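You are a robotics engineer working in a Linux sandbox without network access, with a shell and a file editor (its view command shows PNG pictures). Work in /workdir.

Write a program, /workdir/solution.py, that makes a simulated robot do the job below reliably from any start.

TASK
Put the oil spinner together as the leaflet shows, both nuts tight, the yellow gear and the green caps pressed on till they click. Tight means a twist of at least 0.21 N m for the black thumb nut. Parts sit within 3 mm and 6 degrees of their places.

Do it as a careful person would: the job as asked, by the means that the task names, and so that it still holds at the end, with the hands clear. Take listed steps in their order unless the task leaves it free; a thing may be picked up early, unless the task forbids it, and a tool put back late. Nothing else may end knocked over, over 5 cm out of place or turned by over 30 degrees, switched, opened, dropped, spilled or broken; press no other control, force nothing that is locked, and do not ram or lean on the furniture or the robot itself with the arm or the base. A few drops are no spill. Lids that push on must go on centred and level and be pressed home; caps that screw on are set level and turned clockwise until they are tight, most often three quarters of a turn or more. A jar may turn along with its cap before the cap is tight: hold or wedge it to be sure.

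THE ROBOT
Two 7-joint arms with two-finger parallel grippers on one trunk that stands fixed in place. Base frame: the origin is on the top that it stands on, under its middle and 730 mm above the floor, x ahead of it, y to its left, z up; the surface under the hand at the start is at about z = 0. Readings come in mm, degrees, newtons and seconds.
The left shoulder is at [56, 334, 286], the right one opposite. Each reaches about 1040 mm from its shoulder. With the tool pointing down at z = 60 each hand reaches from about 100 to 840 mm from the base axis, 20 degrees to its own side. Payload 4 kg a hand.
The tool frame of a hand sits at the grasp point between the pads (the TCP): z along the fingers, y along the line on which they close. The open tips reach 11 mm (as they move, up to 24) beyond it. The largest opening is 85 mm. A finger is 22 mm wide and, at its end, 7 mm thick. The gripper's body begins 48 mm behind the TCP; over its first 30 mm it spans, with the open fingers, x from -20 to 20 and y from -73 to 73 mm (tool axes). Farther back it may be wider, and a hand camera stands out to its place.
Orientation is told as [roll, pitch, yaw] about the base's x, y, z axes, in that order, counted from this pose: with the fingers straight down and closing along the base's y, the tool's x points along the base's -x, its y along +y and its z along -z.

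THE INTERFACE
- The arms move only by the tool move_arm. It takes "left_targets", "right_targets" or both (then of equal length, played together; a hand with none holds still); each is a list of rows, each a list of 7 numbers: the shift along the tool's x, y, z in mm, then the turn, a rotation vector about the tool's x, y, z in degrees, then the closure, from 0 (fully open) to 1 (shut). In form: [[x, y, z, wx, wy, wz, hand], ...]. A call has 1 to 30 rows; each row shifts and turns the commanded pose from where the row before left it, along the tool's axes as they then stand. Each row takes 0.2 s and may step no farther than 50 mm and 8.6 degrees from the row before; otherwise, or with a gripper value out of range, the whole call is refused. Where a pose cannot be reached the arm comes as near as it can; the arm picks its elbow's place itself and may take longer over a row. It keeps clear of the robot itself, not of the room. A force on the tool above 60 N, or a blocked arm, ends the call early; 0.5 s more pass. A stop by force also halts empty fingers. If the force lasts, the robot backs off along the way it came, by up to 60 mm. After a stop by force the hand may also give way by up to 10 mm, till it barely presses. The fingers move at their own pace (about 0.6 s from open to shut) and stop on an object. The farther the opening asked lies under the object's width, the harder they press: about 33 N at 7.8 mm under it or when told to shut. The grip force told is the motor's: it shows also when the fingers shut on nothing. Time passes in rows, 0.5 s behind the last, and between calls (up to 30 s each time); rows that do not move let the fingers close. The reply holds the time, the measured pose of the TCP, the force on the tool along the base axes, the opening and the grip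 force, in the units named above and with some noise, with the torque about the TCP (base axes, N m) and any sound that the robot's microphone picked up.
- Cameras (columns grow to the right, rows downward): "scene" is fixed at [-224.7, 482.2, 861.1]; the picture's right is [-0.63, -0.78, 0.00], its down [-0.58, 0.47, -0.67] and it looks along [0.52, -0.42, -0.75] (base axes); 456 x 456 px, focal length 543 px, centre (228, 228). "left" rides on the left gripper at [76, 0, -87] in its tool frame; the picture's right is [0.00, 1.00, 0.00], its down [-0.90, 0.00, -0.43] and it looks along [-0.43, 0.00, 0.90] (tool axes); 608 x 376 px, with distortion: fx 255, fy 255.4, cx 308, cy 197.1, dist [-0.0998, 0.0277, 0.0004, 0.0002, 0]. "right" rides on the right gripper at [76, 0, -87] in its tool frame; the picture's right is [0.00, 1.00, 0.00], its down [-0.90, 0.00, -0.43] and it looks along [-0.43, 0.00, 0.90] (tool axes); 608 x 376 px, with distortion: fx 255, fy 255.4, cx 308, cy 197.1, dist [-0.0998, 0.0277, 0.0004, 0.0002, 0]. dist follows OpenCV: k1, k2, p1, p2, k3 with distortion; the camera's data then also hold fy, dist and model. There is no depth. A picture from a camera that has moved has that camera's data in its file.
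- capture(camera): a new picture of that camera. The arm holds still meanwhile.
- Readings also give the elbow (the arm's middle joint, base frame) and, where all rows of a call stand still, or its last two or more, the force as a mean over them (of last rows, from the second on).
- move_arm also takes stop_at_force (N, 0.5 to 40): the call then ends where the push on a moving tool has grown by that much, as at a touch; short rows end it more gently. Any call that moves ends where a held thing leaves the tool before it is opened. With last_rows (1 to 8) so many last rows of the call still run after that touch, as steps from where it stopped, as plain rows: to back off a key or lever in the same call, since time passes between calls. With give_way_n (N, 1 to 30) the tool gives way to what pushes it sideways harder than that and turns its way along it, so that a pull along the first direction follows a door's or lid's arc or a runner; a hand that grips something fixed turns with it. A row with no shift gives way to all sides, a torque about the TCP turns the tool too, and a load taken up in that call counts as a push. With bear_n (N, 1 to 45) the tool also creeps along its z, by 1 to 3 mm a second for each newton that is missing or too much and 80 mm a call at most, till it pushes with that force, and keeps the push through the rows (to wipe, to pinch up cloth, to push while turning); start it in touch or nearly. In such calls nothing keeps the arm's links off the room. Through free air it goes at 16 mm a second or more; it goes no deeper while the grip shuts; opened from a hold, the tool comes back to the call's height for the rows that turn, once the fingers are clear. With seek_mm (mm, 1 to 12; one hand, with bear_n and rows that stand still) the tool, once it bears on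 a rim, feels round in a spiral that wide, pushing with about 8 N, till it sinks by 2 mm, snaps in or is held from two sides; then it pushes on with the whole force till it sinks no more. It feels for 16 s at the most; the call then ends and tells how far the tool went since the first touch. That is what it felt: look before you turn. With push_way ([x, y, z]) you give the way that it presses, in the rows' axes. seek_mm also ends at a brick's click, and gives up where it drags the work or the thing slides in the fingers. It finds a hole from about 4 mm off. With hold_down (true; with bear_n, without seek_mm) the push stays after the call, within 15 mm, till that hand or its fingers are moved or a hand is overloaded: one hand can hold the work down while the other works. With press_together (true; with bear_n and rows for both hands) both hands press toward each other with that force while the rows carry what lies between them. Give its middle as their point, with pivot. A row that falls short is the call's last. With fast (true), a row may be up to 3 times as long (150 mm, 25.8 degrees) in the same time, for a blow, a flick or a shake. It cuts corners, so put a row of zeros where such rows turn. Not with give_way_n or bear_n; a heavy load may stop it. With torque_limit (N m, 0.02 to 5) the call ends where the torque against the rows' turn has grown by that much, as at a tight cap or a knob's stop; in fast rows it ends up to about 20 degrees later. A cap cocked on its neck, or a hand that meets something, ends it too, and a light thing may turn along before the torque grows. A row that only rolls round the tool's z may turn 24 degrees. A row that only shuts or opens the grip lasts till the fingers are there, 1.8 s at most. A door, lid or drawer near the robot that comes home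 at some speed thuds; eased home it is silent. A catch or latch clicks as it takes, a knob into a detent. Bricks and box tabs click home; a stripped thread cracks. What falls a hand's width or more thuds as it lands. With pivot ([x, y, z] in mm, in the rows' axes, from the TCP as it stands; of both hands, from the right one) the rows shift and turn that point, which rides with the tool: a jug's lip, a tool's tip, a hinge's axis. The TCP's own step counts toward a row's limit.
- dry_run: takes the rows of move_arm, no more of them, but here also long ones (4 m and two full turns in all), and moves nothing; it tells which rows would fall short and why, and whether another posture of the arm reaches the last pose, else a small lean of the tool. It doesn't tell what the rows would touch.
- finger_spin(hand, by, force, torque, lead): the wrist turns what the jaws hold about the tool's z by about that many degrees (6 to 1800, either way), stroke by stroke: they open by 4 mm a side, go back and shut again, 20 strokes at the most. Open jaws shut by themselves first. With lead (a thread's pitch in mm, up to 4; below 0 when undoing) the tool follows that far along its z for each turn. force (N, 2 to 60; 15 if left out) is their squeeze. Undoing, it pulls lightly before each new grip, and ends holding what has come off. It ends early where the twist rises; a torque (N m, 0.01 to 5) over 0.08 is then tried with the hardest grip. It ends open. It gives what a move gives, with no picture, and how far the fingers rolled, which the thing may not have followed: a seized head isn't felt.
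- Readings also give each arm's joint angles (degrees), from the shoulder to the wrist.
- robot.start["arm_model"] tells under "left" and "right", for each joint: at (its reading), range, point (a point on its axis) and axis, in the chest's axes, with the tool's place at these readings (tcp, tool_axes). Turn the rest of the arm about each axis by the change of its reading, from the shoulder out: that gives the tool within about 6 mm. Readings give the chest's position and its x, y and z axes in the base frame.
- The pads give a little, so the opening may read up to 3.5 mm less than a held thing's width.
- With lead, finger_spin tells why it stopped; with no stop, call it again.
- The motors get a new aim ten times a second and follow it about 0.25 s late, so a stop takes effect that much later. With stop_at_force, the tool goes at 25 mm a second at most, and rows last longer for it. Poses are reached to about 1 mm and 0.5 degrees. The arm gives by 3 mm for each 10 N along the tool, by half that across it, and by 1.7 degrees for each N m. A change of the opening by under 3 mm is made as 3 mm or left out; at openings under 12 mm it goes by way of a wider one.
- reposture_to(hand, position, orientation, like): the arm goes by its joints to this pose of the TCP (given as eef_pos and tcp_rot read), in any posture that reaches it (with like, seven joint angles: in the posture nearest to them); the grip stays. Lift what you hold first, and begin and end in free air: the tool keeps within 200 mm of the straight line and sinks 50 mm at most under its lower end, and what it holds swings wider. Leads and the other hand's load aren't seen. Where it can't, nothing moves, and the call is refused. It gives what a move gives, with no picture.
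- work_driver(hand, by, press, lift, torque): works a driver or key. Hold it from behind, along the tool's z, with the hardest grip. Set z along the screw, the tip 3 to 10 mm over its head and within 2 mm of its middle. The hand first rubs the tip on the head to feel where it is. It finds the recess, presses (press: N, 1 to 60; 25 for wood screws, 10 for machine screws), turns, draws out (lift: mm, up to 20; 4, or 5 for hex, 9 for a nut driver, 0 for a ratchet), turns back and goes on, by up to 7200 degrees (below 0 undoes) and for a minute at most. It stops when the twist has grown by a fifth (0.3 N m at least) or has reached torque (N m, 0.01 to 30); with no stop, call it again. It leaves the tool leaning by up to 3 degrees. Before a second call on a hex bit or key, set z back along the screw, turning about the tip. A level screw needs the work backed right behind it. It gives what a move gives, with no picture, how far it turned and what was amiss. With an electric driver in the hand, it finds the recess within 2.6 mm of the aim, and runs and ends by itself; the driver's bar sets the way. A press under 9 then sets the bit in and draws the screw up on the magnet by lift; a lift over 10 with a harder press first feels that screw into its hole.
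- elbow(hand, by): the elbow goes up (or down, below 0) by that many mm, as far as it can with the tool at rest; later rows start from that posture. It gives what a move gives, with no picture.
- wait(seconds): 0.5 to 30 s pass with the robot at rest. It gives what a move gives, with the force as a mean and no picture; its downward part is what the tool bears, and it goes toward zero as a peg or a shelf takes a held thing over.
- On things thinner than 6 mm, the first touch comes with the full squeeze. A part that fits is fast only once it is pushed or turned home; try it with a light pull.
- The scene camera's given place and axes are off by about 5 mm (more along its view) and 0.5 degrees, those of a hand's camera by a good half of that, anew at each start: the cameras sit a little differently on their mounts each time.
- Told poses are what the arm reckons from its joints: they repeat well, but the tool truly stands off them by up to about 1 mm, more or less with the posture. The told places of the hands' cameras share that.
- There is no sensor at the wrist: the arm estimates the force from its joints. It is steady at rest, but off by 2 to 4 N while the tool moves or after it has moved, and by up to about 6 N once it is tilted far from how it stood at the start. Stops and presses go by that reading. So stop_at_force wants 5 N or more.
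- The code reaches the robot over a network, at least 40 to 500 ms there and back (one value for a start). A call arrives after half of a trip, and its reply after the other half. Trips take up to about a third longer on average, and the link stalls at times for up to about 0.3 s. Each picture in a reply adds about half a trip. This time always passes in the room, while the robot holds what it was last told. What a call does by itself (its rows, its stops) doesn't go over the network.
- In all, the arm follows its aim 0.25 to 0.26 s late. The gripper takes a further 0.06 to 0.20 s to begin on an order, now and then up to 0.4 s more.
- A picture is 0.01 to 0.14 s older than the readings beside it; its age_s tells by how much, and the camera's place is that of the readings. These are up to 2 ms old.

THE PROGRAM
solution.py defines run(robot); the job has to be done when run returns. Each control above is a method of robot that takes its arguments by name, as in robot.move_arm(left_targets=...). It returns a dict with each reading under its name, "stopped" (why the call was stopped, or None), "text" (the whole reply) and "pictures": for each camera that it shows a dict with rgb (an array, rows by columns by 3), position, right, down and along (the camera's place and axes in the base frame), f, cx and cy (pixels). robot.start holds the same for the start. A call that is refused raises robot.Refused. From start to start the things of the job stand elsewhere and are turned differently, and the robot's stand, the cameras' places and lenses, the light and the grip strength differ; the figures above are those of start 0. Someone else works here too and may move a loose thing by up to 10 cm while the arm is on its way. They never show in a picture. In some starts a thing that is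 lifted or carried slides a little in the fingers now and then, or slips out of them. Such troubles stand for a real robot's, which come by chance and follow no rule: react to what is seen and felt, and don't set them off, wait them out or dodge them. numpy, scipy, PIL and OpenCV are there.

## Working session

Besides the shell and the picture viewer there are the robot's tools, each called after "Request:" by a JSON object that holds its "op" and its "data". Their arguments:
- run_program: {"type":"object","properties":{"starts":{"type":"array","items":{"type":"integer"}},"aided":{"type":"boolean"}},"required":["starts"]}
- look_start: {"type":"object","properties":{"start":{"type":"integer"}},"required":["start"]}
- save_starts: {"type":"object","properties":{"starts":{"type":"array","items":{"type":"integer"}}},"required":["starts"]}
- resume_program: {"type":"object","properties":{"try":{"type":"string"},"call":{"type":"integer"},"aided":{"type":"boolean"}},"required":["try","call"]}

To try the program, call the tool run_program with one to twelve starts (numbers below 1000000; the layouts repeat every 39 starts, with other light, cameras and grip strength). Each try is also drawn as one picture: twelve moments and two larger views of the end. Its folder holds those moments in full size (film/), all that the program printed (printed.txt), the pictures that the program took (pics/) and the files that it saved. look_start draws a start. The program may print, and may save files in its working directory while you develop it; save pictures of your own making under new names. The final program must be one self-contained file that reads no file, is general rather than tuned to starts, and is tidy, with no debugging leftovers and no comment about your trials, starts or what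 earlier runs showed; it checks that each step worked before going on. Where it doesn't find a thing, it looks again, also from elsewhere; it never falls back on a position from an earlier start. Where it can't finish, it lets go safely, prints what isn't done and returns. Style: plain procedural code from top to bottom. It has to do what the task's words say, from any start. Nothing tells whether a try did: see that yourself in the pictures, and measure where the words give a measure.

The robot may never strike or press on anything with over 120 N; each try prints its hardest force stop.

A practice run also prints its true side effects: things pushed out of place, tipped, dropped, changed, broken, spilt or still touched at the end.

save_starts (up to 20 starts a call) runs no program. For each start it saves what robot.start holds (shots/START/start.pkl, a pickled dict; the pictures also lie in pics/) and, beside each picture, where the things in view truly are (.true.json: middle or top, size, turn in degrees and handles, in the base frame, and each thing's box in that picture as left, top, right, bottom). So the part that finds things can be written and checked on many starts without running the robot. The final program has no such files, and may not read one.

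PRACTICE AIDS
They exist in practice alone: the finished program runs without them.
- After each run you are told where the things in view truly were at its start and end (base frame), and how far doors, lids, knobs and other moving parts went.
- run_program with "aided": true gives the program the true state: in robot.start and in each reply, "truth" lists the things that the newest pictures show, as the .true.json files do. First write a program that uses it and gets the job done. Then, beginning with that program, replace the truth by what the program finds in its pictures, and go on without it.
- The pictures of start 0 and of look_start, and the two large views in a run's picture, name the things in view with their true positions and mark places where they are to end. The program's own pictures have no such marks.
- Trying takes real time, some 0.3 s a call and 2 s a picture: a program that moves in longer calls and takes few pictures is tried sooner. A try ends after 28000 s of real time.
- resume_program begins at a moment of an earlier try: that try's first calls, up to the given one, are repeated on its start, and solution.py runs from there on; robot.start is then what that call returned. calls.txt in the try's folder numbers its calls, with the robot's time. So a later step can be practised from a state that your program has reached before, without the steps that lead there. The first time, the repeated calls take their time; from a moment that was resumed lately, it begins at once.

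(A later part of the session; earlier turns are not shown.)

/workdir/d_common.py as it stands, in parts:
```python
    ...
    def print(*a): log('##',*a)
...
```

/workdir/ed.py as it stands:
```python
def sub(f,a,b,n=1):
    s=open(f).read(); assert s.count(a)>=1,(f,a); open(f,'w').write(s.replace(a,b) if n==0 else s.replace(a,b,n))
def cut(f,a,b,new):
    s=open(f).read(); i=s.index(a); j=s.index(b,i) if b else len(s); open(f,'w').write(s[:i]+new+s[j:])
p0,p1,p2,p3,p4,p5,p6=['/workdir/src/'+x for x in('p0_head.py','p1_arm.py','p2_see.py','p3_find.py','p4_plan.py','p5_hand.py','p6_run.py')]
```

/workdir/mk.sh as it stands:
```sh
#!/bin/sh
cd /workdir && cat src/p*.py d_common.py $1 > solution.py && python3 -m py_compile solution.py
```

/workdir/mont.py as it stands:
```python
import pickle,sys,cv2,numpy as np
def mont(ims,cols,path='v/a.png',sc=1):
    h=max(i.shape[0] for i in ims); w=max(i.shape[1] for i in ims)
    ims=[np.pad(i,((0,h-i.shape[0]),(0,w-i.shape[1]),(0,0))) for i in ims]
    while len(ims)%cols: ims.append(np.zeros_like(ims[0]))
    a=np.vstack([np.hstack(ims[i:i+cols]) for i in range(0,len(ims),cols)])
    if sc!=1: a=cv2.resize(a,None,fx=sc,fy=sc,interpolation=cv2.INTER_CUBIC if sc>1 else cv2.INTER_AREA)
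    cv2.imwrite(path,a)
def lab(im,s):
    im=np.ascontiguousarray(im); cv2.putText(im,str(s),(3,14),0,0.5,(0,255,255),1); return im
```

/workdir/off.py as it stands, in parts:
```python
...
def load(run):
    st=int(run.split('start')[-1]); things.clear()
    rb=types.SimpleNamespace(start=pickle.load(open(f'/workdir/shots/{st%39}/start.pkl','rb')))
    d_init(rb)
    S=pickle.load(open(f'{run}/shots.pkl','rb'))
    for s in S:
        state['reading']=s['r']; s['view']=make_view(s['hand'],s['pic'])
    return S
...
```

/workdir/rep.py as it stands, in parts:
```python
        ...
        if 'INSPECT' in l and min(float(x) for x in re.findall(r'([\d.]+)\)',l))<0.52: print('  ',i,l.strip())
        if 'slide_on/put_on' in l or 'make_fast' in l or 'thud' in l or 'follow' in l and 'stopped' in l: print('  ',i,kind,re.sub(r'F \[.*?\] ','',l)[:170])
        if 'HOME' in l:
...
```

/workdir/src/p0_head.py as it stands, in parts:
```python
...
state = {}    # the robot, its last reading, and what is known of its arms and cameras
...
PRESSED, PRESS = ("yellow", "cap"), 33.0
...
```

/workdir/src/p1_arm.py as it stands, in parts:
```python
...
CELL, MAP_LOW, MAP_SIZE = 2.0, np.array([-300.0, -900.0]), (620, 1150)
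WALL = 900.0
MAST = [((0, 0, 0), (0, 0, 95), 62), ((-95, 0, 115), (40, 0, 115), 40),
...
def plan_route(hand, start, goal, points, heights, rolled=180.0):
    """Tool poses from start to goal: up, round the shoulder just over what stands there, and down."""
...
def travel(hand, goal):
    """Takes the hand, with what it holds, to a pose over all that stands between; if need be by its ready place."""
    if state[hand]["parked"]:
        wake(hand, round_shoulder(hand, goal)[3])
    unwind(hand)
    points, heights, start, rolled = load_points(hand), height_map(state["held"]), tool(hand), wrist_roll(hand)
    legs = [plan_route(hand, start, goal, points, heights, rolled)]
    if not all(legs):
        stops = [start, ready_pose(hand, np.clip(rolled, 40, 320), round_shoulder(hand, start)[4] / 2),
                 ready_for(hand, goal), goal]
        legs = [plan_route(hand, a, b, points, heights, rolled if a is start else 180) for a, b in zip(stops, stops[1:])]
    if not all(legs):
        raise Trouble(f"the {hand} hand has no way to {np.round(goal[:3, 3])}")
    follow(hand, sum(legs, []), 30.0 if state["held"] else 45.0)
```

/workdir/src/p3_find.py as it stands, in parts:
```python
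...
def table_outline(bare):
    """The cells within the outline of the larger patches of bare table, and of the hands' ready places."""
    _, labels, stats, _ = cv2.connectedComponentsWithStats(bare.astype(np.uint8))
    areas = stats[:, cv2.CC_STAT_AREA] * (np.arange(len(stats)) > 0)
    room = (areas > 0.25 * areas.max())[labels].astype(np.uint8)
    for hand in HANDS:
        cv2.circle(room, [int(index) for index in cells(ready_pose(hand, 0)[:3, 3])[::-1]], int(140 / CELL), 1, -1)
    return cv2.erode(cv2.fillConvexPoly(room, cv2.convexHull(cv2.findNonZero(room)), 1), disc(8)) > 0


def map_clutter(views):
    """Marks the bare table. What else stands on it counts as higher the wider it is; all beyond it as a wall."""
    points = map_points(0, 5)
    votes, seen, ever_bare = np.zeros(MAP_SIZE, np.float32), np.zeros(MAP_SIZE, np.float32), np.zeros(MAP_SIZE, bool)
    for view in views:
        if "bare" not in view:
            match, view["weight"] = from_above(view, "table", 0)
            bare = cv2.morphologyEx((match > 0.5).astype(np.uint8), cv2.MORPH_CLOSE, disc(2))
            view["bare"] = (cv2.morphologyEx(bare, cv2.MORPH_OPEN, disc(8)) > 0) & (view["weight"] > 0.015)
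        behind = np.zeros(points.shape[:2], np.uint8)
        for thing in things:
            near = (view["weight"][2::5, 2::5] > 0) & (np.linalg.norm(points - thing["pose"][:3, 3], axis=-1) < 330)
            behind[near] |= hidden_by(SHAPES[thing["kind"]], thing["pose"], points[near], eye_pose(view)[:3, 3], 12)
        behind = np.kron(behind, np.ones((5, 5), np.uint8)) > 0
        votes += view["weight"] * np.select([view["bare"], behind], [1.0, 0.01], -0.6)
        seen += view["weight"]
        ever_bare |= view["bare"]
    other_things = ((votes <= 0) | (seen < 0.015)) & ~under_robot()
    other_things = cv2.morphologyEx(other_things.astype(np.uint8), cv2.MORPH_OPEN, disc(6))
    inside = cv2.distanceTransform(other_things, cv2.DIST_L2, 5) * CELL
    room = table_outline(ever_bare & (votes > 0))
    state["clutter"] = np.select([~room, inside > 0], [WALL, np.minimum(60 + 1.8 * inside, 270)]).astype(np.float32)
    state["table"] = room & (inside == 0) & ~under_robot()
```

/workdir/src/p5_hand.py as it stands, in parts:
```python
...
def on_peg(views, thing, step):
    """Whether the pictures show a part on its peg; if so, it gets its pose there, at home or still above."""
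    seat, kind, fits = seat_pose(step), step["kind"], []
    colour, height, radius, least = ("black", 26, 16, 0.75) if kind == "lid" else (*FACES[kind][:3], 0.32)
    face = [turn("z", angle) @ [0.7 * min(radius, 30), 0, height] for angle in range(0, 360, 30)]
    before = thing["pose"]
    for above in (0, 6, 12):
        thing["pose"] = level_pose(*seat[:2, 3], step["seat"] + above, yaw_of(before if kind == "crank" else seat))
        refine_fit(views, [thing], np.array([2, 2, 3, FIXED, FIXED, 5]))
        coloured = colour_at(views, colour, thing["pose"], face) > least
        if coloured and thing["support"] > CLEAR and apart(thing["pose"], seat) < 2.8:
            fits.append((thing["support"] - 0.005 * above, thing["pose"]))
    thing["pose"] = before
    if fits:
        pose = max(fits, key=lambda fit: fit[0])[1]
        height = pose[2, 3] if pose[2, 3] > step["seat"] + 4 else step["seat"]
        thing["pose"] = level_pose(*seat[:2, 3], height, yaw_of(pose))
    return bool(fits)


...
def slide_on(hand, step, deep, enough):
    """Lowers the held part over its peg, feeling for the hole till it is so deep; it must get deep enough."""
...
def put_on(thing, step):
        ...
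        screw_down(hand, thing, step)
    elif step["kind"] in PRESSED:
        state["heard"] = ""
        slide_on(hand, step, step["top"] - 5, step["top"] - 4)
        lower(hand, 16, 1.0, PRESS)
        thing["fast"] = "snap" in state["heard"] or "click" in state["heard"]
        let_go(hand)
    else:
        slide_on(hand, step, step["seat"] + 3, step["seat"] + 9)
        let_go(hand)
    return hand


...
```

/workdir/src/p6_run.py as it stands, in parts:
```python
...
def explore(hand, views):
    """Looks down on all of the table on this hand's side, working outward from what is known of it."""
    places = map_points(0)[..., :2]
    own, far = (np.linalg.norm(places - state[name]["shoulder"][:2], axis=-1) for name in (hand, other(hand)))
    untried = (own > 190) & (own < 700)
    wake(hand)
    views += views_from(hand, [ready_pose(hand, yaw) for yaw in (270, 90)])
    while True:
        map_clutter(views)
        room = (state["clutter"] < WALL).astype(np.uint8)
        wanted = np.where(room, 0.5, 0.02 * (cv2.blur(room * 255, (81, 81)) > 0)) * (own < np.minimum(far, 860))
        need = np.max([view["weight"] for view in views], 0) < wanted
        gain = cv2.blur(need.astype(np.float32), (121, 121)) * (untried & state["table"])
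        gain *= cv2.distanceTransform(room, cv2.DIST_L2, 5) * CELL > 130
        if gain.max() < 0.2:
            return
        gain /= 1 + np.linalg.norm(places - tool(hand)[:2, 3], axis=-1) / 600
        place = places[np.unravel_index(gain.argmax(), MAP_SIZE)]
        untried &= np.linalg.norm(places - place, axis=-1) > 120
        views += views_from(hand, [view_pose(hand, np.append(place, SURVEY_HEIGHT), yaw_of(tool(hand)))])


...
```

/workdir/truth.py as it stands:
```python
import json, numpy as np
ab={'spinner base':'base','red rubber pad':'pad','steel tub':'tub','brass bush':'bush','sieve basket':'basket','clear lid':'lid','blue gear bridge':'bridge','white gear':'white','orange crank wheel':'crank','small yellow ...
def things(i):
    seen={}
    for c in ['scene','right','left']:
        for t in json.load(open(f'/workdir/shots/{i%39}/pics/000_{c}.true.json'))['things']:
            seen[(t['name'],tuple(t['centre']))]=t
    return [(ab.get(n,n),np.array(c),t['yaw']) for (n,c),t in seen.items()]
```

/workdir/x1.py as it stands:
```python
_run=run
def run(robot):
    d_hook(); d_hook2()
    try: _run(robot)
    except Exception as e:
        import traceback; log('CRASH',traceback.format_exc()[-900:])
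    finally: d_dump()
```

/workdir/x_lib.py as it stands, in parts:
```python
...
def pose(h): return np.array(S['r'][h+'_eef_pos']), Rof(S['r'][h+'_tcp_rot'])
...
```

```bash
cd /workdir; cat > /tmp/e.py <<'EOF'
from ed import *
sub(p3,'''    room = (areas > 0.25 * areas.max())[labels].astype(np.uint8)
''','''    room = (areas > 0.25 * areas.max())[labels]
    for _ in range(4):    # the table's edges are straight: what sticks out over them is wall or floor
        room[:int(np.percentile(room.argmax(0)[room.any(0)], 20))] = False
        room = np.rot90(room)
    room = np.ascontiguousarray(room, np.uint8)
''')
sub(p6,'* CELL > 130','* CELL > 175')
sub(p1,'''        legs = [plan_route(hand, a, b, points, heights, rolled if a is start else 180) for a, b in zip(stops, stops[1:])]
''','''        legs = [plan_route(hand, a, b, points, heights, rolled if a is start else 180) for a, b in zip(stops, stops[1:])]
        legs[0] = legs[0] or plan_route(hand, *stops[:2], points, np.minimum(heights, TALLEST), rolled)
''')
sub(p1,'WALL = 900.0','WALL, TALLEST = 900.0, 270.0')
sub(p3,'1.8 * inside, 270)','1.8 * inside, TALLEST)')
sub(p5,'''        height = pose[2, 3] if pose[2, 3] > step["seat"] + 4 else step["seat"]
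''','''        play = (2.8 if kind in ("bush", "nut") + PRESSED else 1.5) + 0.3 * state["whim"]
        height = pose[2, 3] if pose[2, 3] > step["seat"] + play else step["seat"]
''')
sub(p5,'slide_on(hand, step, step["seat"] + 3, step["seat"] + 9)','slide_on(hand, step, step["seat"] + (1.4 if step["kind"] == "lid" else 3), step["seat"] + 9)')
EOF
python3 /tmp/e.py; cat > t9.py <<'EOF'
exec(open('off.py').read())
for run in ['027_start11','027_start12','027_start28','026_start39','023_start9']:
    S=load('runs/'+run); V=[s['view'] for s in S if s['tag']=='views_from' and not s['things']]; o=[]
    for n in range(2,len(V)+1):
        map_clutter(V[:n]); r=np.argwhere(state['clutter']<WALL); x=(*(r.min(0)*2+MAP_LOW).astype(int).tolist(),*(r.max(0)*2+MAP_LOW).astype(int).tolist())
        if not o or o[-1][1]!=x: o.append((n,x))
    print(run,o)
EOF
python3 t9.py; ./mk.sh x1.py
```

```text
027_start11 [(2, (-62, -412, 606, 666)), (3, (-62, -412, 722, 812)), (4, (-62, -412, 722, 808)), (5, (-62, -412, 686, 808)), (6, (-62, -412, 722, 808)), (7, (-62, -412, 734, 808)), (8, (-62, -412, 736, 810)), (9, (-62, -742, 736, 810)), (11, (-62, -746, 736, 810)), (12, (-62, -876, 734, 810)), (14, (-62, -880, 736, 810))]
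027_start12 [(2, (-62, -412, 736, 712)), (3, (-62, -412, 734, 994)), (4, (-62, -412, 736, 1112)), (5, (-62, -412, 736, 1110)), (9, (-62, -412, 734, 1110)), (12, (-62, -578, 734, 1110)), (15, (-62, -580, 734, 1110)), (16, (-62, -582, 734, 1110))]
027_start28 [(2, (-134, -412, 634, 412)), (3, (-102, -412, 634, 412)), (4, (-94, -412, 634, 412)), (5, (-94, -724, 634, 412)), (6, (-134, -722, 634, 412)), (7, (-152, -742, 634, 412)), (8, (-154, -900, 632, 412)), (10, (-156, -900, 632, 412))]
026_start39 [(2, (-64, -412, 740, 512)), (3, (-60, -412, 740, 512)), (4, (-60, -412, 732, 512)), (5, (-60, -412, 734, 512)), (8, (-60, -712, 732, 512)), (10, (-60, -732, 732, 512))]
023_start9 [(2, (-58, -412, 736, 620)), (3, (-58, -412, 734, 990)), (4, (-58, -412, 736, 1110)), (6, (-56, -412, 736, 1110)), (12, (-56, -568, 736, 1110)), (14, (-56, -576, 736, 1110)), (16, (-56, -578, 736, 1110))]
```

Request:
{"op": "run_program", "data": {"starts": [11,14,15,16,17,18,19,20], "aided": true}}

```text
start 11: the program ran to its end; ended at 1712 s after 699 calls; force stops 0; side effects: none; picture: runs/028_start11/film.png
truly, at the start (base frame, mm): spinner base middle [295.0, 326.0, 77.0], turned -95.0 degrees; red rubber pad middle [150.0, 300.0, 5.0], turned 9.0 degrees; steel tub middle [136.0, 511.0, 37.0], turned -4.0 degrees; brass bush middle [302.0, 71.0, 5.0], turned -134.0 degrees; sieve basket middle [422.0, 670.0, 50.0], turned 136.0 degrees; clear lid middle [428.0, -7.0, 13.0], turned -89.0 degrees; blue gear bridge middle [410.0, 330.0, 19.0], turned -88.0 degrees; white gear middle [292.0, 1.0, 6.0], turned 10.0 degrees; orange crank wheel middle [133.0, -50.0, 23.0], turned 124.0 degrees; small yellow gear middle [85.0, 186.0, 12.0], turned -70.0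 degrees; black thumb nut middle [480.0, 540.0, 8.0], turned -49.0 degrees; black thumb nut middle [484.0, 419.0, 8.0], turned -141.0 degrees; green axle cap middle [395.0, 100.0, 9.0], turned -150.0 degrees; green axle cap middle [388.0, 539.0, 9.0], turned -29.0 degrees; leaflet middle [634.0, 310.0, 133.0], turned -90.0 degrees; pink fried cracker middle [346.0, -180.0, 38.0], turned -90.0 degrees
truly, at the end (base frame, mm): spinner base middle [295.0, 326.0, 77.0], turned -95.0 degrees; steel tub middle [298.0, 355.0, 61.0], turned -122.0 degrees; sieve basket middle [298.0, 355.0, 100.0], turned 94.0 degrees; clear lid middle [298.0, 356.0, 105.0], turned -22.0 degrees; blue gear bridge middle [295.0, 326.0, 141.0], turned -95.0 degrees; white gear middle [295.0, 326.0, 140.0], turned 159.0 degrees; orange crank wheel middle [291.0, 276.0, 157.0], turned -95.0 degrees; small yellow gear middle [298.0, 355.0, 147.0], turned 86.0 degrees; black thumb nut middle [306.0, 446.0, 142.0], turned -71.0 degrees; black thumb nut middle [283.0, 205.0, 142.0], turned 7.0 degrees; green axle cap middle [290.0, 276.0, 156.0], turned 168.0 degrees; green axle cap middle [295.0, 325.0, 156.0], turned 3.0 degrees

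start 14: the program ran to its end; ended at 1650 s after 753 calls; force stops 0; side effects: none; picture: runs/028_start14/film.png
truly, at the start (base frame, mm): spinner base middle [251.0, 134.0, 77.0], turned -94.0 degrees; red rubber pad middle [242.0, -76.0, 5.0], turned -122.0 degrees; steel tub middle [205.0, 401.0, 37.0], turned -92.0 degrees; brass bush middle [105.0, 40.0, 5.0], turned -108.0 degrees; sieve basket middle [399.0, 489.0, 50.0], turned 176.0 degrees; clear lid middle [405.0, -149.0, 13.0], turned -86.0 degrees; blue gear bridge middle [385.0, 174.0, 19.0], turned -94.0 degrees; white gear middle [153.0, -140.0, 6.0], turned -156.0 degrees; orange crank wheel middle [108.0, -229.0, 23.0], turned 66.0 degrees; small yellow gear middle [420.0, -11.0, 12.0], turned -83.0 degrees; black thumb nut middle [314.0, 395.0, 8.0], turned 60.0 degrees; black thumb nut middle [135.0, 106.0, 8.0], turned -108.0 degrees; green axle cap middle [454.0, 88.0, 9.0], turned -167.0 degrees; green axle cap middle [443.0, 257.0, 9.0], turned 150.0 degrees; leaflet middle [584.0, 160.0, 133.0], turned -90.0 degrees; pink fried cracker middle [296.0, -330.0, 38.0], turned -90.0 degrees
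truly, at the end (base frame, mm): spinner base middle [250.0, 134.0, 77.0], turned -94.0 degrees; steel tub middle [252.0, 162.0, 61.0], turned -40.0 degrees; sieve basket middle [252.0, 163.0, 100.0], turned 105.0 degrees; clear lid middle [252.0, 163.0, 105.0], turned -56.0 degrees; blue gear bridge middle [249.0, 134.0, 141.0], turned -94.0 degrees; white gear middle [249.0, 133.0, 140.0], turned -175.0 degrees; orange crank wheel middle [245.0, 83.0, 157.0], turned -94.0 degrees; small yellow gear middle [252.0, 163.0, 147.0], turned -36.0 degrees; black thumb nut middle [242.0, 13.0, 142.0], turned -47.0 degrees; black thumb nut middle [259.0, 255.0, 142.0], turned 110.0 degrees; green axle cap middle [249.0, 133.0, 156.0], turned -59.0 degrees; green axle cap middle [246.0, 83.0, 156.0], turned 49.0 degrees

start 15: the program ran to its end; ended at 1622 s after 740 calls; force stops 0; side effects: none; picture: runs/028_start15/film.png
truly, at the start (base frame, mm): spinner base middle [294.0, 91.0, 77.0], turned -90.0 degrees; red rubber pad middle [210.0, -124.0, 5.0], turned -40.0 degrees; steel tub middle [257.0, 409.0, 37.0], turned 150.0 degrees; brass bush middle [298.0, -126.0, 5.0], turned 116.0 degrees; sieve basket middle [442.0, 470.0, 50.0], turned 114.0 degrees; clear lid middle [491.0, -206.0, 13.0], turned 82.0 degrees; blue gear bridge middle [387.0, 92.0, 19.0], turned -88.0 degrees; white gear middle [157.0, 5.0, 6.0], turned 47.0 degrees; orange crank wheel middle [232.0, -271.0, 23.0], turned 38.0 degrees; small yellow gear middle [369.0, -124.0, 12.0], turned 99.0 degrees; black thumb nut middle [180.0, 199.0, 8.0], turned -107.0 degrees; black thumb nut middle [154.0, 85.0, 8.0], turned -79.0 degrees; green axle cap middle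 [450.0, 164.0, 9.0], turned -43.0 degrees; green axle cap middle [446.0, 231.0, 9.0], turned -170.0 degrees; leaflet middle [600.0, 103.0, 133.0], turned -89.0 degrees; short brown divider middle [432.0, -380.0, 27.0], turned -90.0 degrees
truly, at the end (base frame, mm): spinner base middle [294.0, 91.0, 77.0], turned -90.0 degrees; steel tub middle [294.0, 119.0, 61.0], turned -2.0 degrees; sieve basket middle [294.0, 120.0, 100.0], turned 55.0 degrees; clear lid middle [294.0, 120.0, 105.0], turned 83.0 degrees; blue gear bridge middle [295.0, 92.0, 141.0], turned -90.0 degrees; white gear middle [294.0, 91.0, 140.0], turned -30.0 degrees; orange crank wheel middle [294.0, 41.0, 157.0], turned -90.0 degrees; small yellow gear middle [294.0, 120.0, 147.0], turned 145.0 degrees; black thumb nut middle [293.0, 212.0, 142.0], turned 136.0 degrees; black thumb nut middle [294.0, -30.0, 142.0], turned -104.0 degrees; green axle cap middle [295.0, 91.0, 156.0], turned 39.0 degrees; green axle cap middle [295.0, 41.0, 156.0], turned 94.0 degrees

start 16: the program ran to its end; ended at 1321 s after 629 calls; force stops 0; side effects: none; picture: runs/028_start16/film.png
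truly, at the start (base frame, mm): spinner base middle [306.0, 87.0, 77.0], turned -86.0 degrees; red rubber pad middle [91.0, 125.0, 5.0], turned 10.0 degrees; steel tub middle [240.0, 399.0, 37.0], turned -66.0 degrees; brass bush middle [273.0, -128.0, 5.0], turned -129.0 degrees; sieve basket middle [439.0, 401.0, 50.0], turned 165.0 degrees; clear lid middle [433.0, -179.0, 13.0], turned -86.0 degrees; blue gear bridge middle [416.0, 125.0, 19.0], turned -92.0 degrees; white gear middle [190.0, 76.0, 6.0], turned -179.0 degrees; orange crank wheel middle [97.0, -104.0, 23.0], turned -177.0 degrees; small yellow gear middle [198.0, -73.0, 12.0], turned 75.0 degrees; black thumb nut middle [501.0, 286.0, 8.0], turned -70.0 degrees; black thumb nut middle [606.0, 371.0, 8.0], turned -25.0 degrees; green axle cap middle [480.0, 118.0, 9.0], turned 100.0 degrees; green axle cap middle [454.0, -64.0, 9.0], turned -44.0 degrees; leaflet middle [634.0, 110.0, 133.0], turned -90.0 degrees; short brown divider middle [432.0, -380.0, 27.0], turned -90.0 degrees
truly, at the end (base frame, mm): spinner base middle [305.0, 87.0, 77.0], turned -86.0 degrees; steel tub middle [303.0, 115.0, 61.0], turned -30.0 degrees; sieve basket middle [303.0, 115.0, 100.0], turned 109.0 degrees; clear lid middle [303.0, 116.0, 105.0], turned -64.0 degrees; blue gear bridge middle [305.0, 87.0, 141.0], turned -86.0 degrees; white gear middle [305.0, 86.0, 140.0], turned -115.0 degrees; orange crank wheel middle [308.0, 36.0, 157.0], turned -85.0 degrees; small yellow gear middle [303.0, 115.0, 147.0], turned 79.0 degrees; black thumb nut middle [297.0, 208.0, 142.0], turned 43.0 degrees; black thumb nut middle [314.0, -34.0, 142.0], turned 174.0 degrees; green axle cap middle [309.0, 36.0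, 156.0], turned 169.0 degrees; green axle cap middle [305.0, 86.0, 156.0], turned -70.0 degrees

start 17: the program ran to its end; ended at 1472 s after 649 calls; force stops 0; side effects: none; picture: runs/028_start17/film.png
truly, at the start (base frame, mm): spinner base middle [207.0, -127.0, 77.0], turned -111.0 degrees; red rubber pad middle [169.0, -338.0, 5.0], turned -97.0 degrees; steel tub middle [132.0, 151.0, 37.0], turned -6.0 degrees; brass bush middle [430.0, -470.0, 5.0], turned 117.0 degrees; sieve basket middle [389.0, 285.0, 50.0], turned 110.0 degrees; clear lid middle [447.0, -359.0, 13.0], turned -90.0 degrees; blue gear bridge middle [374.0, -128.0, 19.0], turned -92.0 degrees; white gear middle [136.0, -441.0, 6.0], turned 6.0 degrees; orange crank wheel middle [274.0, -448.0, 23.0], turned 41.0 degrees; small yellow gear middle [484.0, -86.0, 12.0], turned -6.0 degrees; black thumb nut middle [433.0, -125.0, 8.0], turned 17.0 degrees; black thumb nut middle [467.0, 76.0, 8.0], turned 75.0 degrees; green axle cap middle [260.0, 89.0, 9.0], turned -173.0 degrees; green axle cap middle [429.0, -261.0, 9.0], turned -110.0 degrees; leaflet middle [634.0, -90.0, 133.0], turned -90.0 degrees; short brown divider middle [432.0, -580.0, 27.0], turned -90.0 degrees
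truly, at the end (base frame, mm): spinner base middle [208.0, -127.0, 77.0], turned -111.0 degrees; steel tub middle [217.0, -100.0, 61.0], turned -30.0 degrees; sieve basket middle [218.0, -99.0, 100.0], turned 103.0 degrees; clear lid middle [218.0, -100.0, 105.0], turned -36.0 degrees; blue gear bridge middle [208.0, -126.0, 141.0], turned -110.0 degrees; white gear middle [207.0, -127.0, 140.0], turned 149.0 degrees; orange crank wheel middle [190.0, -174.0, 157.0], turned -111.0 degrees; small yellow gear middle [218.0, -99.0, 147.0], turned 72.0 degrees; black thumb nut middle [250.0, -13.0, 142.0], turned 13.0 degrees; black thumb nut middle [165.0, -240.0, 142.0], turned 109.0 degrees; green axle cap middle [190.0, -174.0, 156.0], turned 165.0 degrees; green axle cap middle [207.0, -127.0, 156.0], turned -65.0 degrees

start 18: the program ran to its end; ended at 1578 s after 692 calls; force stops 0; side effects: none; picture: runs/028_start18/film.png
truly, at the start (base frame, mm): spinner base middle [295.0, 11.0, 77.0], turned -90.0 degrees; red rubber pad middle [64.0, -168.0, 5.0], turned 88.0 degrees; steel tub middle [114.0, 164.0, 37.0], turned -96.0 degrees; brass bush middle [580.0, -234.0, 5.0], turned 139.0 degrees; sieve basket middle [338.0, 383.0, 50.0], turned 77.0 degrees; clear lid middle [384.0, -281.0, 13.0], turned -8.0 degrees; blue gear bridge middle [450.0, -19.0, 19.0], turned -80.0 degrees; white gear middle [199.0, -184.0, 6.0], turned 76.0 degrees; orange crank wheel middle [229.0, -320.0, 23.0], turned 151.0 degrees; small yellow gear middle [199.0, -13.0, 12.0], turned 133.0 degrees; black thumb nut middle [395.0, 260.0, 8.0], turned 156.0 degrees; black thumb nut middle [244.0, 231.0, 8.0], turned 75.0 degrees; green axle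 cap middle [329.0, -171.0, 9.0], turned -11.0 degrees; green axle cap middle [415.0, 212.0, 9.0], turned -89.0 degrees; leaflet middle [634.0, 10.0, 133.0], turned -90.0 degrees; long cream divider middle [470.0, -480.0, 27.0], turned -90.0 degrees
truly, at the end (base frame, mm): spinner base middle [295.0, 11.0, 77.0], turned -90.0 degrees; steel tub middle [295.0, 39.0, 61.0], turned -124.0 degrees; sieve basket middle [295.0, 40.0, 100.0], turned 17.0 degrees; clear lid middle [295.0, 40.0, 105.0], turned 6.0 degrees; blue gear bridge middle [295.0, 12.0, 141.0], turned -90.0 degrees; white gear middle [295.0, 11.0, 140.0], turned 62.0 degrees; orange crank wheel middle [294.0, -39.0, 157.0], turned -89.0 degrees; small yellow gear middle [295.0, 40.0, 147.0], turned 12.0 degrees; black thumb nut middle [295.0, 132.0, 142.0], turned 89.0 degrees; black thumb nut middle [295.0, -110.0, 142.0], turned 8.0 degrees; green axle cap middle [295.0, 11.0, 155.0], turned 175.0 degrees; green axle cap middle [295.0, -39.0, 155.0], turned -161.0 degrees

start 19: the program ran to its end; ended at 1449 s after 688 calls; force stops 0; side effects: none; picture: runs/028_start19/film.png
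truly, at the start (base frame, mm): spinner base middle [295.0, 11.0, 77.0], turned -90.0 degrees; red rubber pad middle [423.0, 8.0, 5.0], turned -24.0 degrees; steel tub middle [254.0, 339.0, 37.0], turned -157.0 degrees; brass bush middle [307.0, -388.0, 5.0], turned -27.0 degrees; sieve basket middle [503.0, 335.0, 50.0], turned -172.0 degrees; clear lid middle [471.0, -310.0, 13.0], turned -179.0 degrees; blue gear bridge middle [150.0, 31.0, 19.0], turned 69.0 degrees; white gear middle [349.0, -203.0, 6.0], turned -113.0 degrees; orange crank wheel middle [310.0, -307.0, 23.0], turned 88.0 degrees; small yellow gear middle [455.0, -59.0, 12.0], turned -161.0 degrees; black thumb nut middle [395.0, 98.0, 8.0], turned 74.0 degrees; black thumb nut middle [501.0, 135.0, 8.0], turned -87.0 degrees; green axle cap middle [348.0, 221.0, 9.0], turned -172.0 degrees; green axle cap middle [402.0, 184.0, 9.0], turned 23.0 degrees; leaflet middle [634.0, 10.0, 133.0], turned -90.0 degrees; long cream divider middle [508.0, -480.0, 27.0], turned -90.0 degrees
truly, at the end (base frame, mm): spinner base middle [295.0, 11.0, 77.0], turned -90.0 degrees; steel tub middle [295.0, 40.0, 61.0], turned -167.0 degrees; sieve basket middle [295.0, 40.0, 100.0], turned 140.0 degrees; clear lid middle [294.0, 41.0, 105.0], turned -109.0 degrees; blue gear bridge middle [295.0, 12.0, 141.0], turned -90.0 degrees; white gear middle [295.0, 11.0, 140.0], turned -82.0 degrees; orange crank wheel middle [295.0, -39.0, 157.0], turned -90.0 degrees; small yellow gear middle [295.0, 40.0, 147.0], turned -126.0 degrees; black thumb nut middle [295.0, -110.0, 142.0], turned 60.0 degrees; black thumb nut middle [295.0, 132.0, 142.0], turned 144.0 degrees; green axle cap middle [295.0, -39.0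, 156.0], turned 88.0 degrees; green axle cap middle [295.0, 11.0, 156.0], turned -19.0 degrees

start 20: the program ran to its end; ended at 1493 s after 685 calls; force stops 0; side effects: none; picture: runs/028_start20/film.png
truly, at the start (base frame, mm): spinner base middle [305.0, 31.0, 77.0], turned -87.0 degrees; red rubber pad middle [208.0, -270.0, 5.0], turned 127.0 degrees; steel tub middle [240.0, 345.0, 37.0], turned 124.0 degrees; brass bush middle [327.0, -391.0, 5.0], turned -177.0 degrees; sieve basket middle [454.0, 324.0, 50.0], turned -173.0 degrees; clear lid middle [445.0, -260.0, 13.0], turned -90.0 degrees; blue gear bridge middle [420.0, 45.0, 19.0], turned -90.0 degrees; white gear middle [198.0, -156.0, 6.0], turned 108.0 degrees; orange crank wheel middle [89.0, -107.0, 23.0], turned -73.0 degrees; small yellow gear middle [410.0, -136.0, 12.0], turned -82.0 degrees; black thumb nut middle [123.0, 44.0, 8.0], turned -123.0 degrees; black thumb nut middle [493.0, 224.0, 8.0], turned -97.0 degrees; green axle cap middle [346.0, -311.0, 9.0], turned -161.0 degrees; green axle cap middle [330.0, -193.0, 9.0], turned -36.0 degrees; short brown divider middle [432.0, -480.0, 27.0], turned -90.0 degrees; pink fried cracker middle [346.0, -480.0, 38.0], turned -90.0 degrees
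truly, at the end (base frame, mm): spinner base middle [305.0, 31.0, 77.0], turned -87.0 degrees; steel tub middle [303.0, 59.0, 61.0], turned 107.0 degrees; sieve basket middle [303.0, 60.0, 100.0], turned 141.0 degrees; clear lid middle [304.0, 60.0, 105.0], turned -64.0 degrees; blue gear bridge middle [306.0, 32.0, 141.0], turned -86.0 degrees; white gear middle [306.0, 31.0, 140.0], turned 112.0 degrees; orange crank wheel middle [310.0, -19.0, 157.0], turned -86.0 degrees; small yellow gear middle [303.0, 60.0, 147.0], turned -24.0 degrees; black thumb nut middle [298.0, 152.0, 142.0], turned -164.0 degrees; black thumb nut middle [312.0, -90.0, 142.0], turned 133.0 degrees; green axle cap middle [306.0, 31.0, 156.0], turned 179.0 degrees; green axle cap middle [309.0, -19.0, 156.0], turned -49.0 degrees
```

```bash
cd /workdir; sed -i "s/if 'slide_on\/put_on' in l or /if /" rep.py; python3 rep.py 028 | cut -c1-180
```

```text
===== 028_start11
   11 LOCATE nut 0.69 [485.0, 426.0, 0.0] 0 [([484.0, 419.0], 0.0, -141.0, 0)] [0.1, 0.09]
   29 pad 156 t357 follow/travel r [177.9, 139.2, 51.1] op 46.7 0.0 z=25.6 ['stopped in row 22 (right hand): the held thing left the tool; the commanded pose is now the measured on
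   30 ## red pad: the right hand did not arrive (stopped in row 22 (right hand): the held thing left the tool; the commanded pose is now the measured one)
   32 LOCATE pad 0.93 [216.0, 111.0, -0.0] 0 [([216.0, 110.0], 0.0, 85.0, 0)] [0.06, 0.06]
   33 ## LIES pad 3 lean 0 sup 0.65 ev 68 col 1.00 [216.0, 110.0, -0.0] [([216.0, 110.0], 0.0, 85.0, 0)]
   42 hold pad:l3/t8 true [1.6, 0.3, 0.1] 0 used [-1.6, -0.2, 2.9] sup 0.65
   55 hold tub:l0 true [-1.3, 1.7, 3.4] 1 used [0.0, 0.0, 0.0] sup 0.53
   214 ## The oil spinner is together.
   bri:l2 pad:r9/t20 pad:l3/t8 tub:l0 bus:l4/t8 bas:l0 lid:l0 bri:l0 nut:l0 nut:l2 yel:r0 yel:l1 whi:l0 cra:l3/t8 cap:l1 cap:l1
===== 028_start14
   145 hold yel:l1 true [-0.3, 0.8, 0.4] 0 used [-0.9, 0.3, 4.0] sup 0.4
   147 hold yel:l1 true [0.6, -0.3, -3.9] 1 used [-1.5, 0.4, -2.6] sup 0.62
   154 ## yellow gear: the yellow gear is not home
   156 yellow 530 t1283 set_fingers/make_fast l [226.7, 165.4, 215.4] op 0.0 21.8  
   157 yellow 536 t1296 lower/make_fast l [250.1, 164.0, 182.9] op 0.0 21.5  
   158 yellow 537 t1300 lower/make_fast l [250.6, 162.8, 181.6] op 0.0 17.2  ['heard: snap', 'stopped in row 15 (left hand): FORCE']
   175 ## crank wheel: the left hand has no way to [ 114. -212.   91.]
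   185 ## LIES crank 3 lean 0 sup 0.73 ev 124 col 0.92 [154.0, -178.0, 0.0] [([155.0, -179.0], 0.0, -58.0, 0)]
   225 ## The oil spinner is together.
   bus:r8/t20 bri:r0 pad:r1 tub:r0 bus:r4/t8 bas:l0 lid:l0 bri:l1 nut:r1 nut:l2 yel:l1 whi:l0 cra:l10 cra:l10 cra:l0 cap:l10 cap:r4
===== 028_start15
   22 ## LIES bridge 3 lean 0 sup 0.67 ev 170 col 0.93 [85.0, -612.0, 0.0] [([85.0, -612.0], 0.0, 90.0, 0)]
   42 hold tub:l0 true [2.9, 1.4, 1.7] 1 used [0.0, 0.0, 0.0] sup 0.48
   44 hold tub:l0 true [3.3, 1.9, 2.3] 1 used [0.0, 0.0, 0.0] sup 0.51
   145 ## white gear: the white gear is not where it was
   146 LOCATE white 0.92 [169.0, 103.0, -0.0] 0 [([169.0, 102.0], 0.0, 44.0, 0)] [0.2, 0.11]
   147 ## LIES white 3 lean 0 sup 0.72 ev 72 col 0.99 [170.0, 103.0, -0.0] [([169.0, 102.0], 0.0, 44.0, 0)]
   201 ## The oil spinner is together.
   bri:r6 pad:l0 tub:l0 bus:l0 bas:l0 lid:l0 bri:r1 nut:r0 nut:r0 yel:r0 whi:r0 whi:r1 cra:l2 cap:l3 cap:r2
===== 028_start16
   43 hold tub:r0 true [-2.6, 2.4, 1.9] 1 used [0.0, 0.0, 0.0] sup 0.49
   190 ## The oil spinner is together.
   bri:l2 pad:r0 tub:r0 bus:r0 bas:l0 lid:l0 bri:l0 nut:l9 nut:l1 yel:l0 whi:l1 cra:l1 cap:l1 cap:l2
===== 028_start17
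   193 ## The oil spinner is together.
   pad:l5/t8 tub:r0 bus:r0 bas:r0 lid:r0 bri:r3 nut:r0 nut:l1 yel:l1 whi:r12/t30 whi:r0 cra:r6/t8 cap:r1 cap:r1
===== 028_start18
   71 ## lid: the lid is not where it was
   72 LOCATE lid 0.98 [389.0, -335.0, -0.0] 0 [([389.0, -336.0], 0.0, -10.0, 0)] [0.11, 0.11]
   73 ## LIES lid 3 lean 0 sup 0.72 ev 141 col -1.00 [389.0, -336.0, -0.0] [([389.0, -336.0], 0.0, -10.0, 0)]
   192 ## The oil spinner is together.
   pad:l0 tub:r0 bus:r6/t8 bas:l0 lid:l0 lid:r0 bri:r1 nut:r0 nut:r0 yel:r2 whi:l1 cra:l0 cap:l10 cap:l1
===== 028_start19
   33 hold tub:r0 true [-2.5, 1.3, 3.0] 1 used [0.0, 0.0, 0.0] sup 0.54
   35 hold tub:r0 true [-2.0, 2.1, 8.5] 1 used [-0.0, 0.1, 6.6] sup 0.5
   91 ## LIES bridge 3 lean 0 sup 0.69 ev 171 col 0.94 [132.0, 60.0, 0.0] [([132.0, 59.0], 0.0, 90.0, 0)]
   144 ## yellow gear: the yellow gear is not home
   146 yellow 509 t1180 set_fingers/make_fast r [319.8, 41.7, 215.2] op 0.0 18.1  
   147 yellow 515 t1193 lower/make_fast r [295.3, 41.3, 183.4] op 0.0 14.1  
   148 yellow 516 t1198 lower/make_fast r [295.9, 42.6, 182.3] op 0.0 18.5  ['heard: snap', 'stopped in row 21 (right hand): FORCE']
   202 ## The oil spinner is together.
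   pad:r0 tub:r0 bus:r2 bas:l0 lid:r1 bri:r6 bri:r5 nut:r4 nut:r1 yel:r0 whi:r0 cra:l1 cap:l1 cap:l1
===== 028_start20
   206 ## The oil spinner is together.
   bri:l2 pad:l0 tub:r0 bus:r2 bas:l0 lid:l0 bri:l0 nut:r4/t10 nut:r0 nut:r1 yel:r0 whi:l1 cra:l0 cap:l1 cap:l1
```

```bash
cd /workdir && ls && cat mk.sh && wc -l src/*.py && ls runs | tail -20
```

```text
__pycache__
ana.py
cam.py
col.py
d_common.py
dbg.py
det.py
dist.py
ed.py
mk.sh
mont.py
off.py
pics
rep.py
runs
shots
sim.py
simall.sh
solution.py
src
src_old2
src_old3
st.py
start0
t1.py
t2.py
t3.py
t4.py
t5.py
t6.py
t7.py
t8.py
t9.py
tab.py
tab2.py
tab3.py
truth.py
tune.py
v
vw.py
x1.py
x2.py
x3.py
x4.py
x5.py
x_lib.py
#!/bin/sh
cd /workdir && cat src/p*.py d_common.py $1 > solution.py && python3 -m py_compile solution.py
  146 src/p0_head.py
  419 src/p1_arm.py
  247 src/p2_see.py
  301 src/p3_find.py
  192 src/p4_plan.py
  402 src/p5_hand.py
  118 src/p6_run.py
 1825 total
026_start10
026_start13
026_start39
026_start5
026_start6
026_start7
027_start10
027_start11
027_start12
027_start13
027_start28
027_start7
028_start11
028_start14
028_start15
028_start16
028_start17
028_start18
028_start19
028_start20
```

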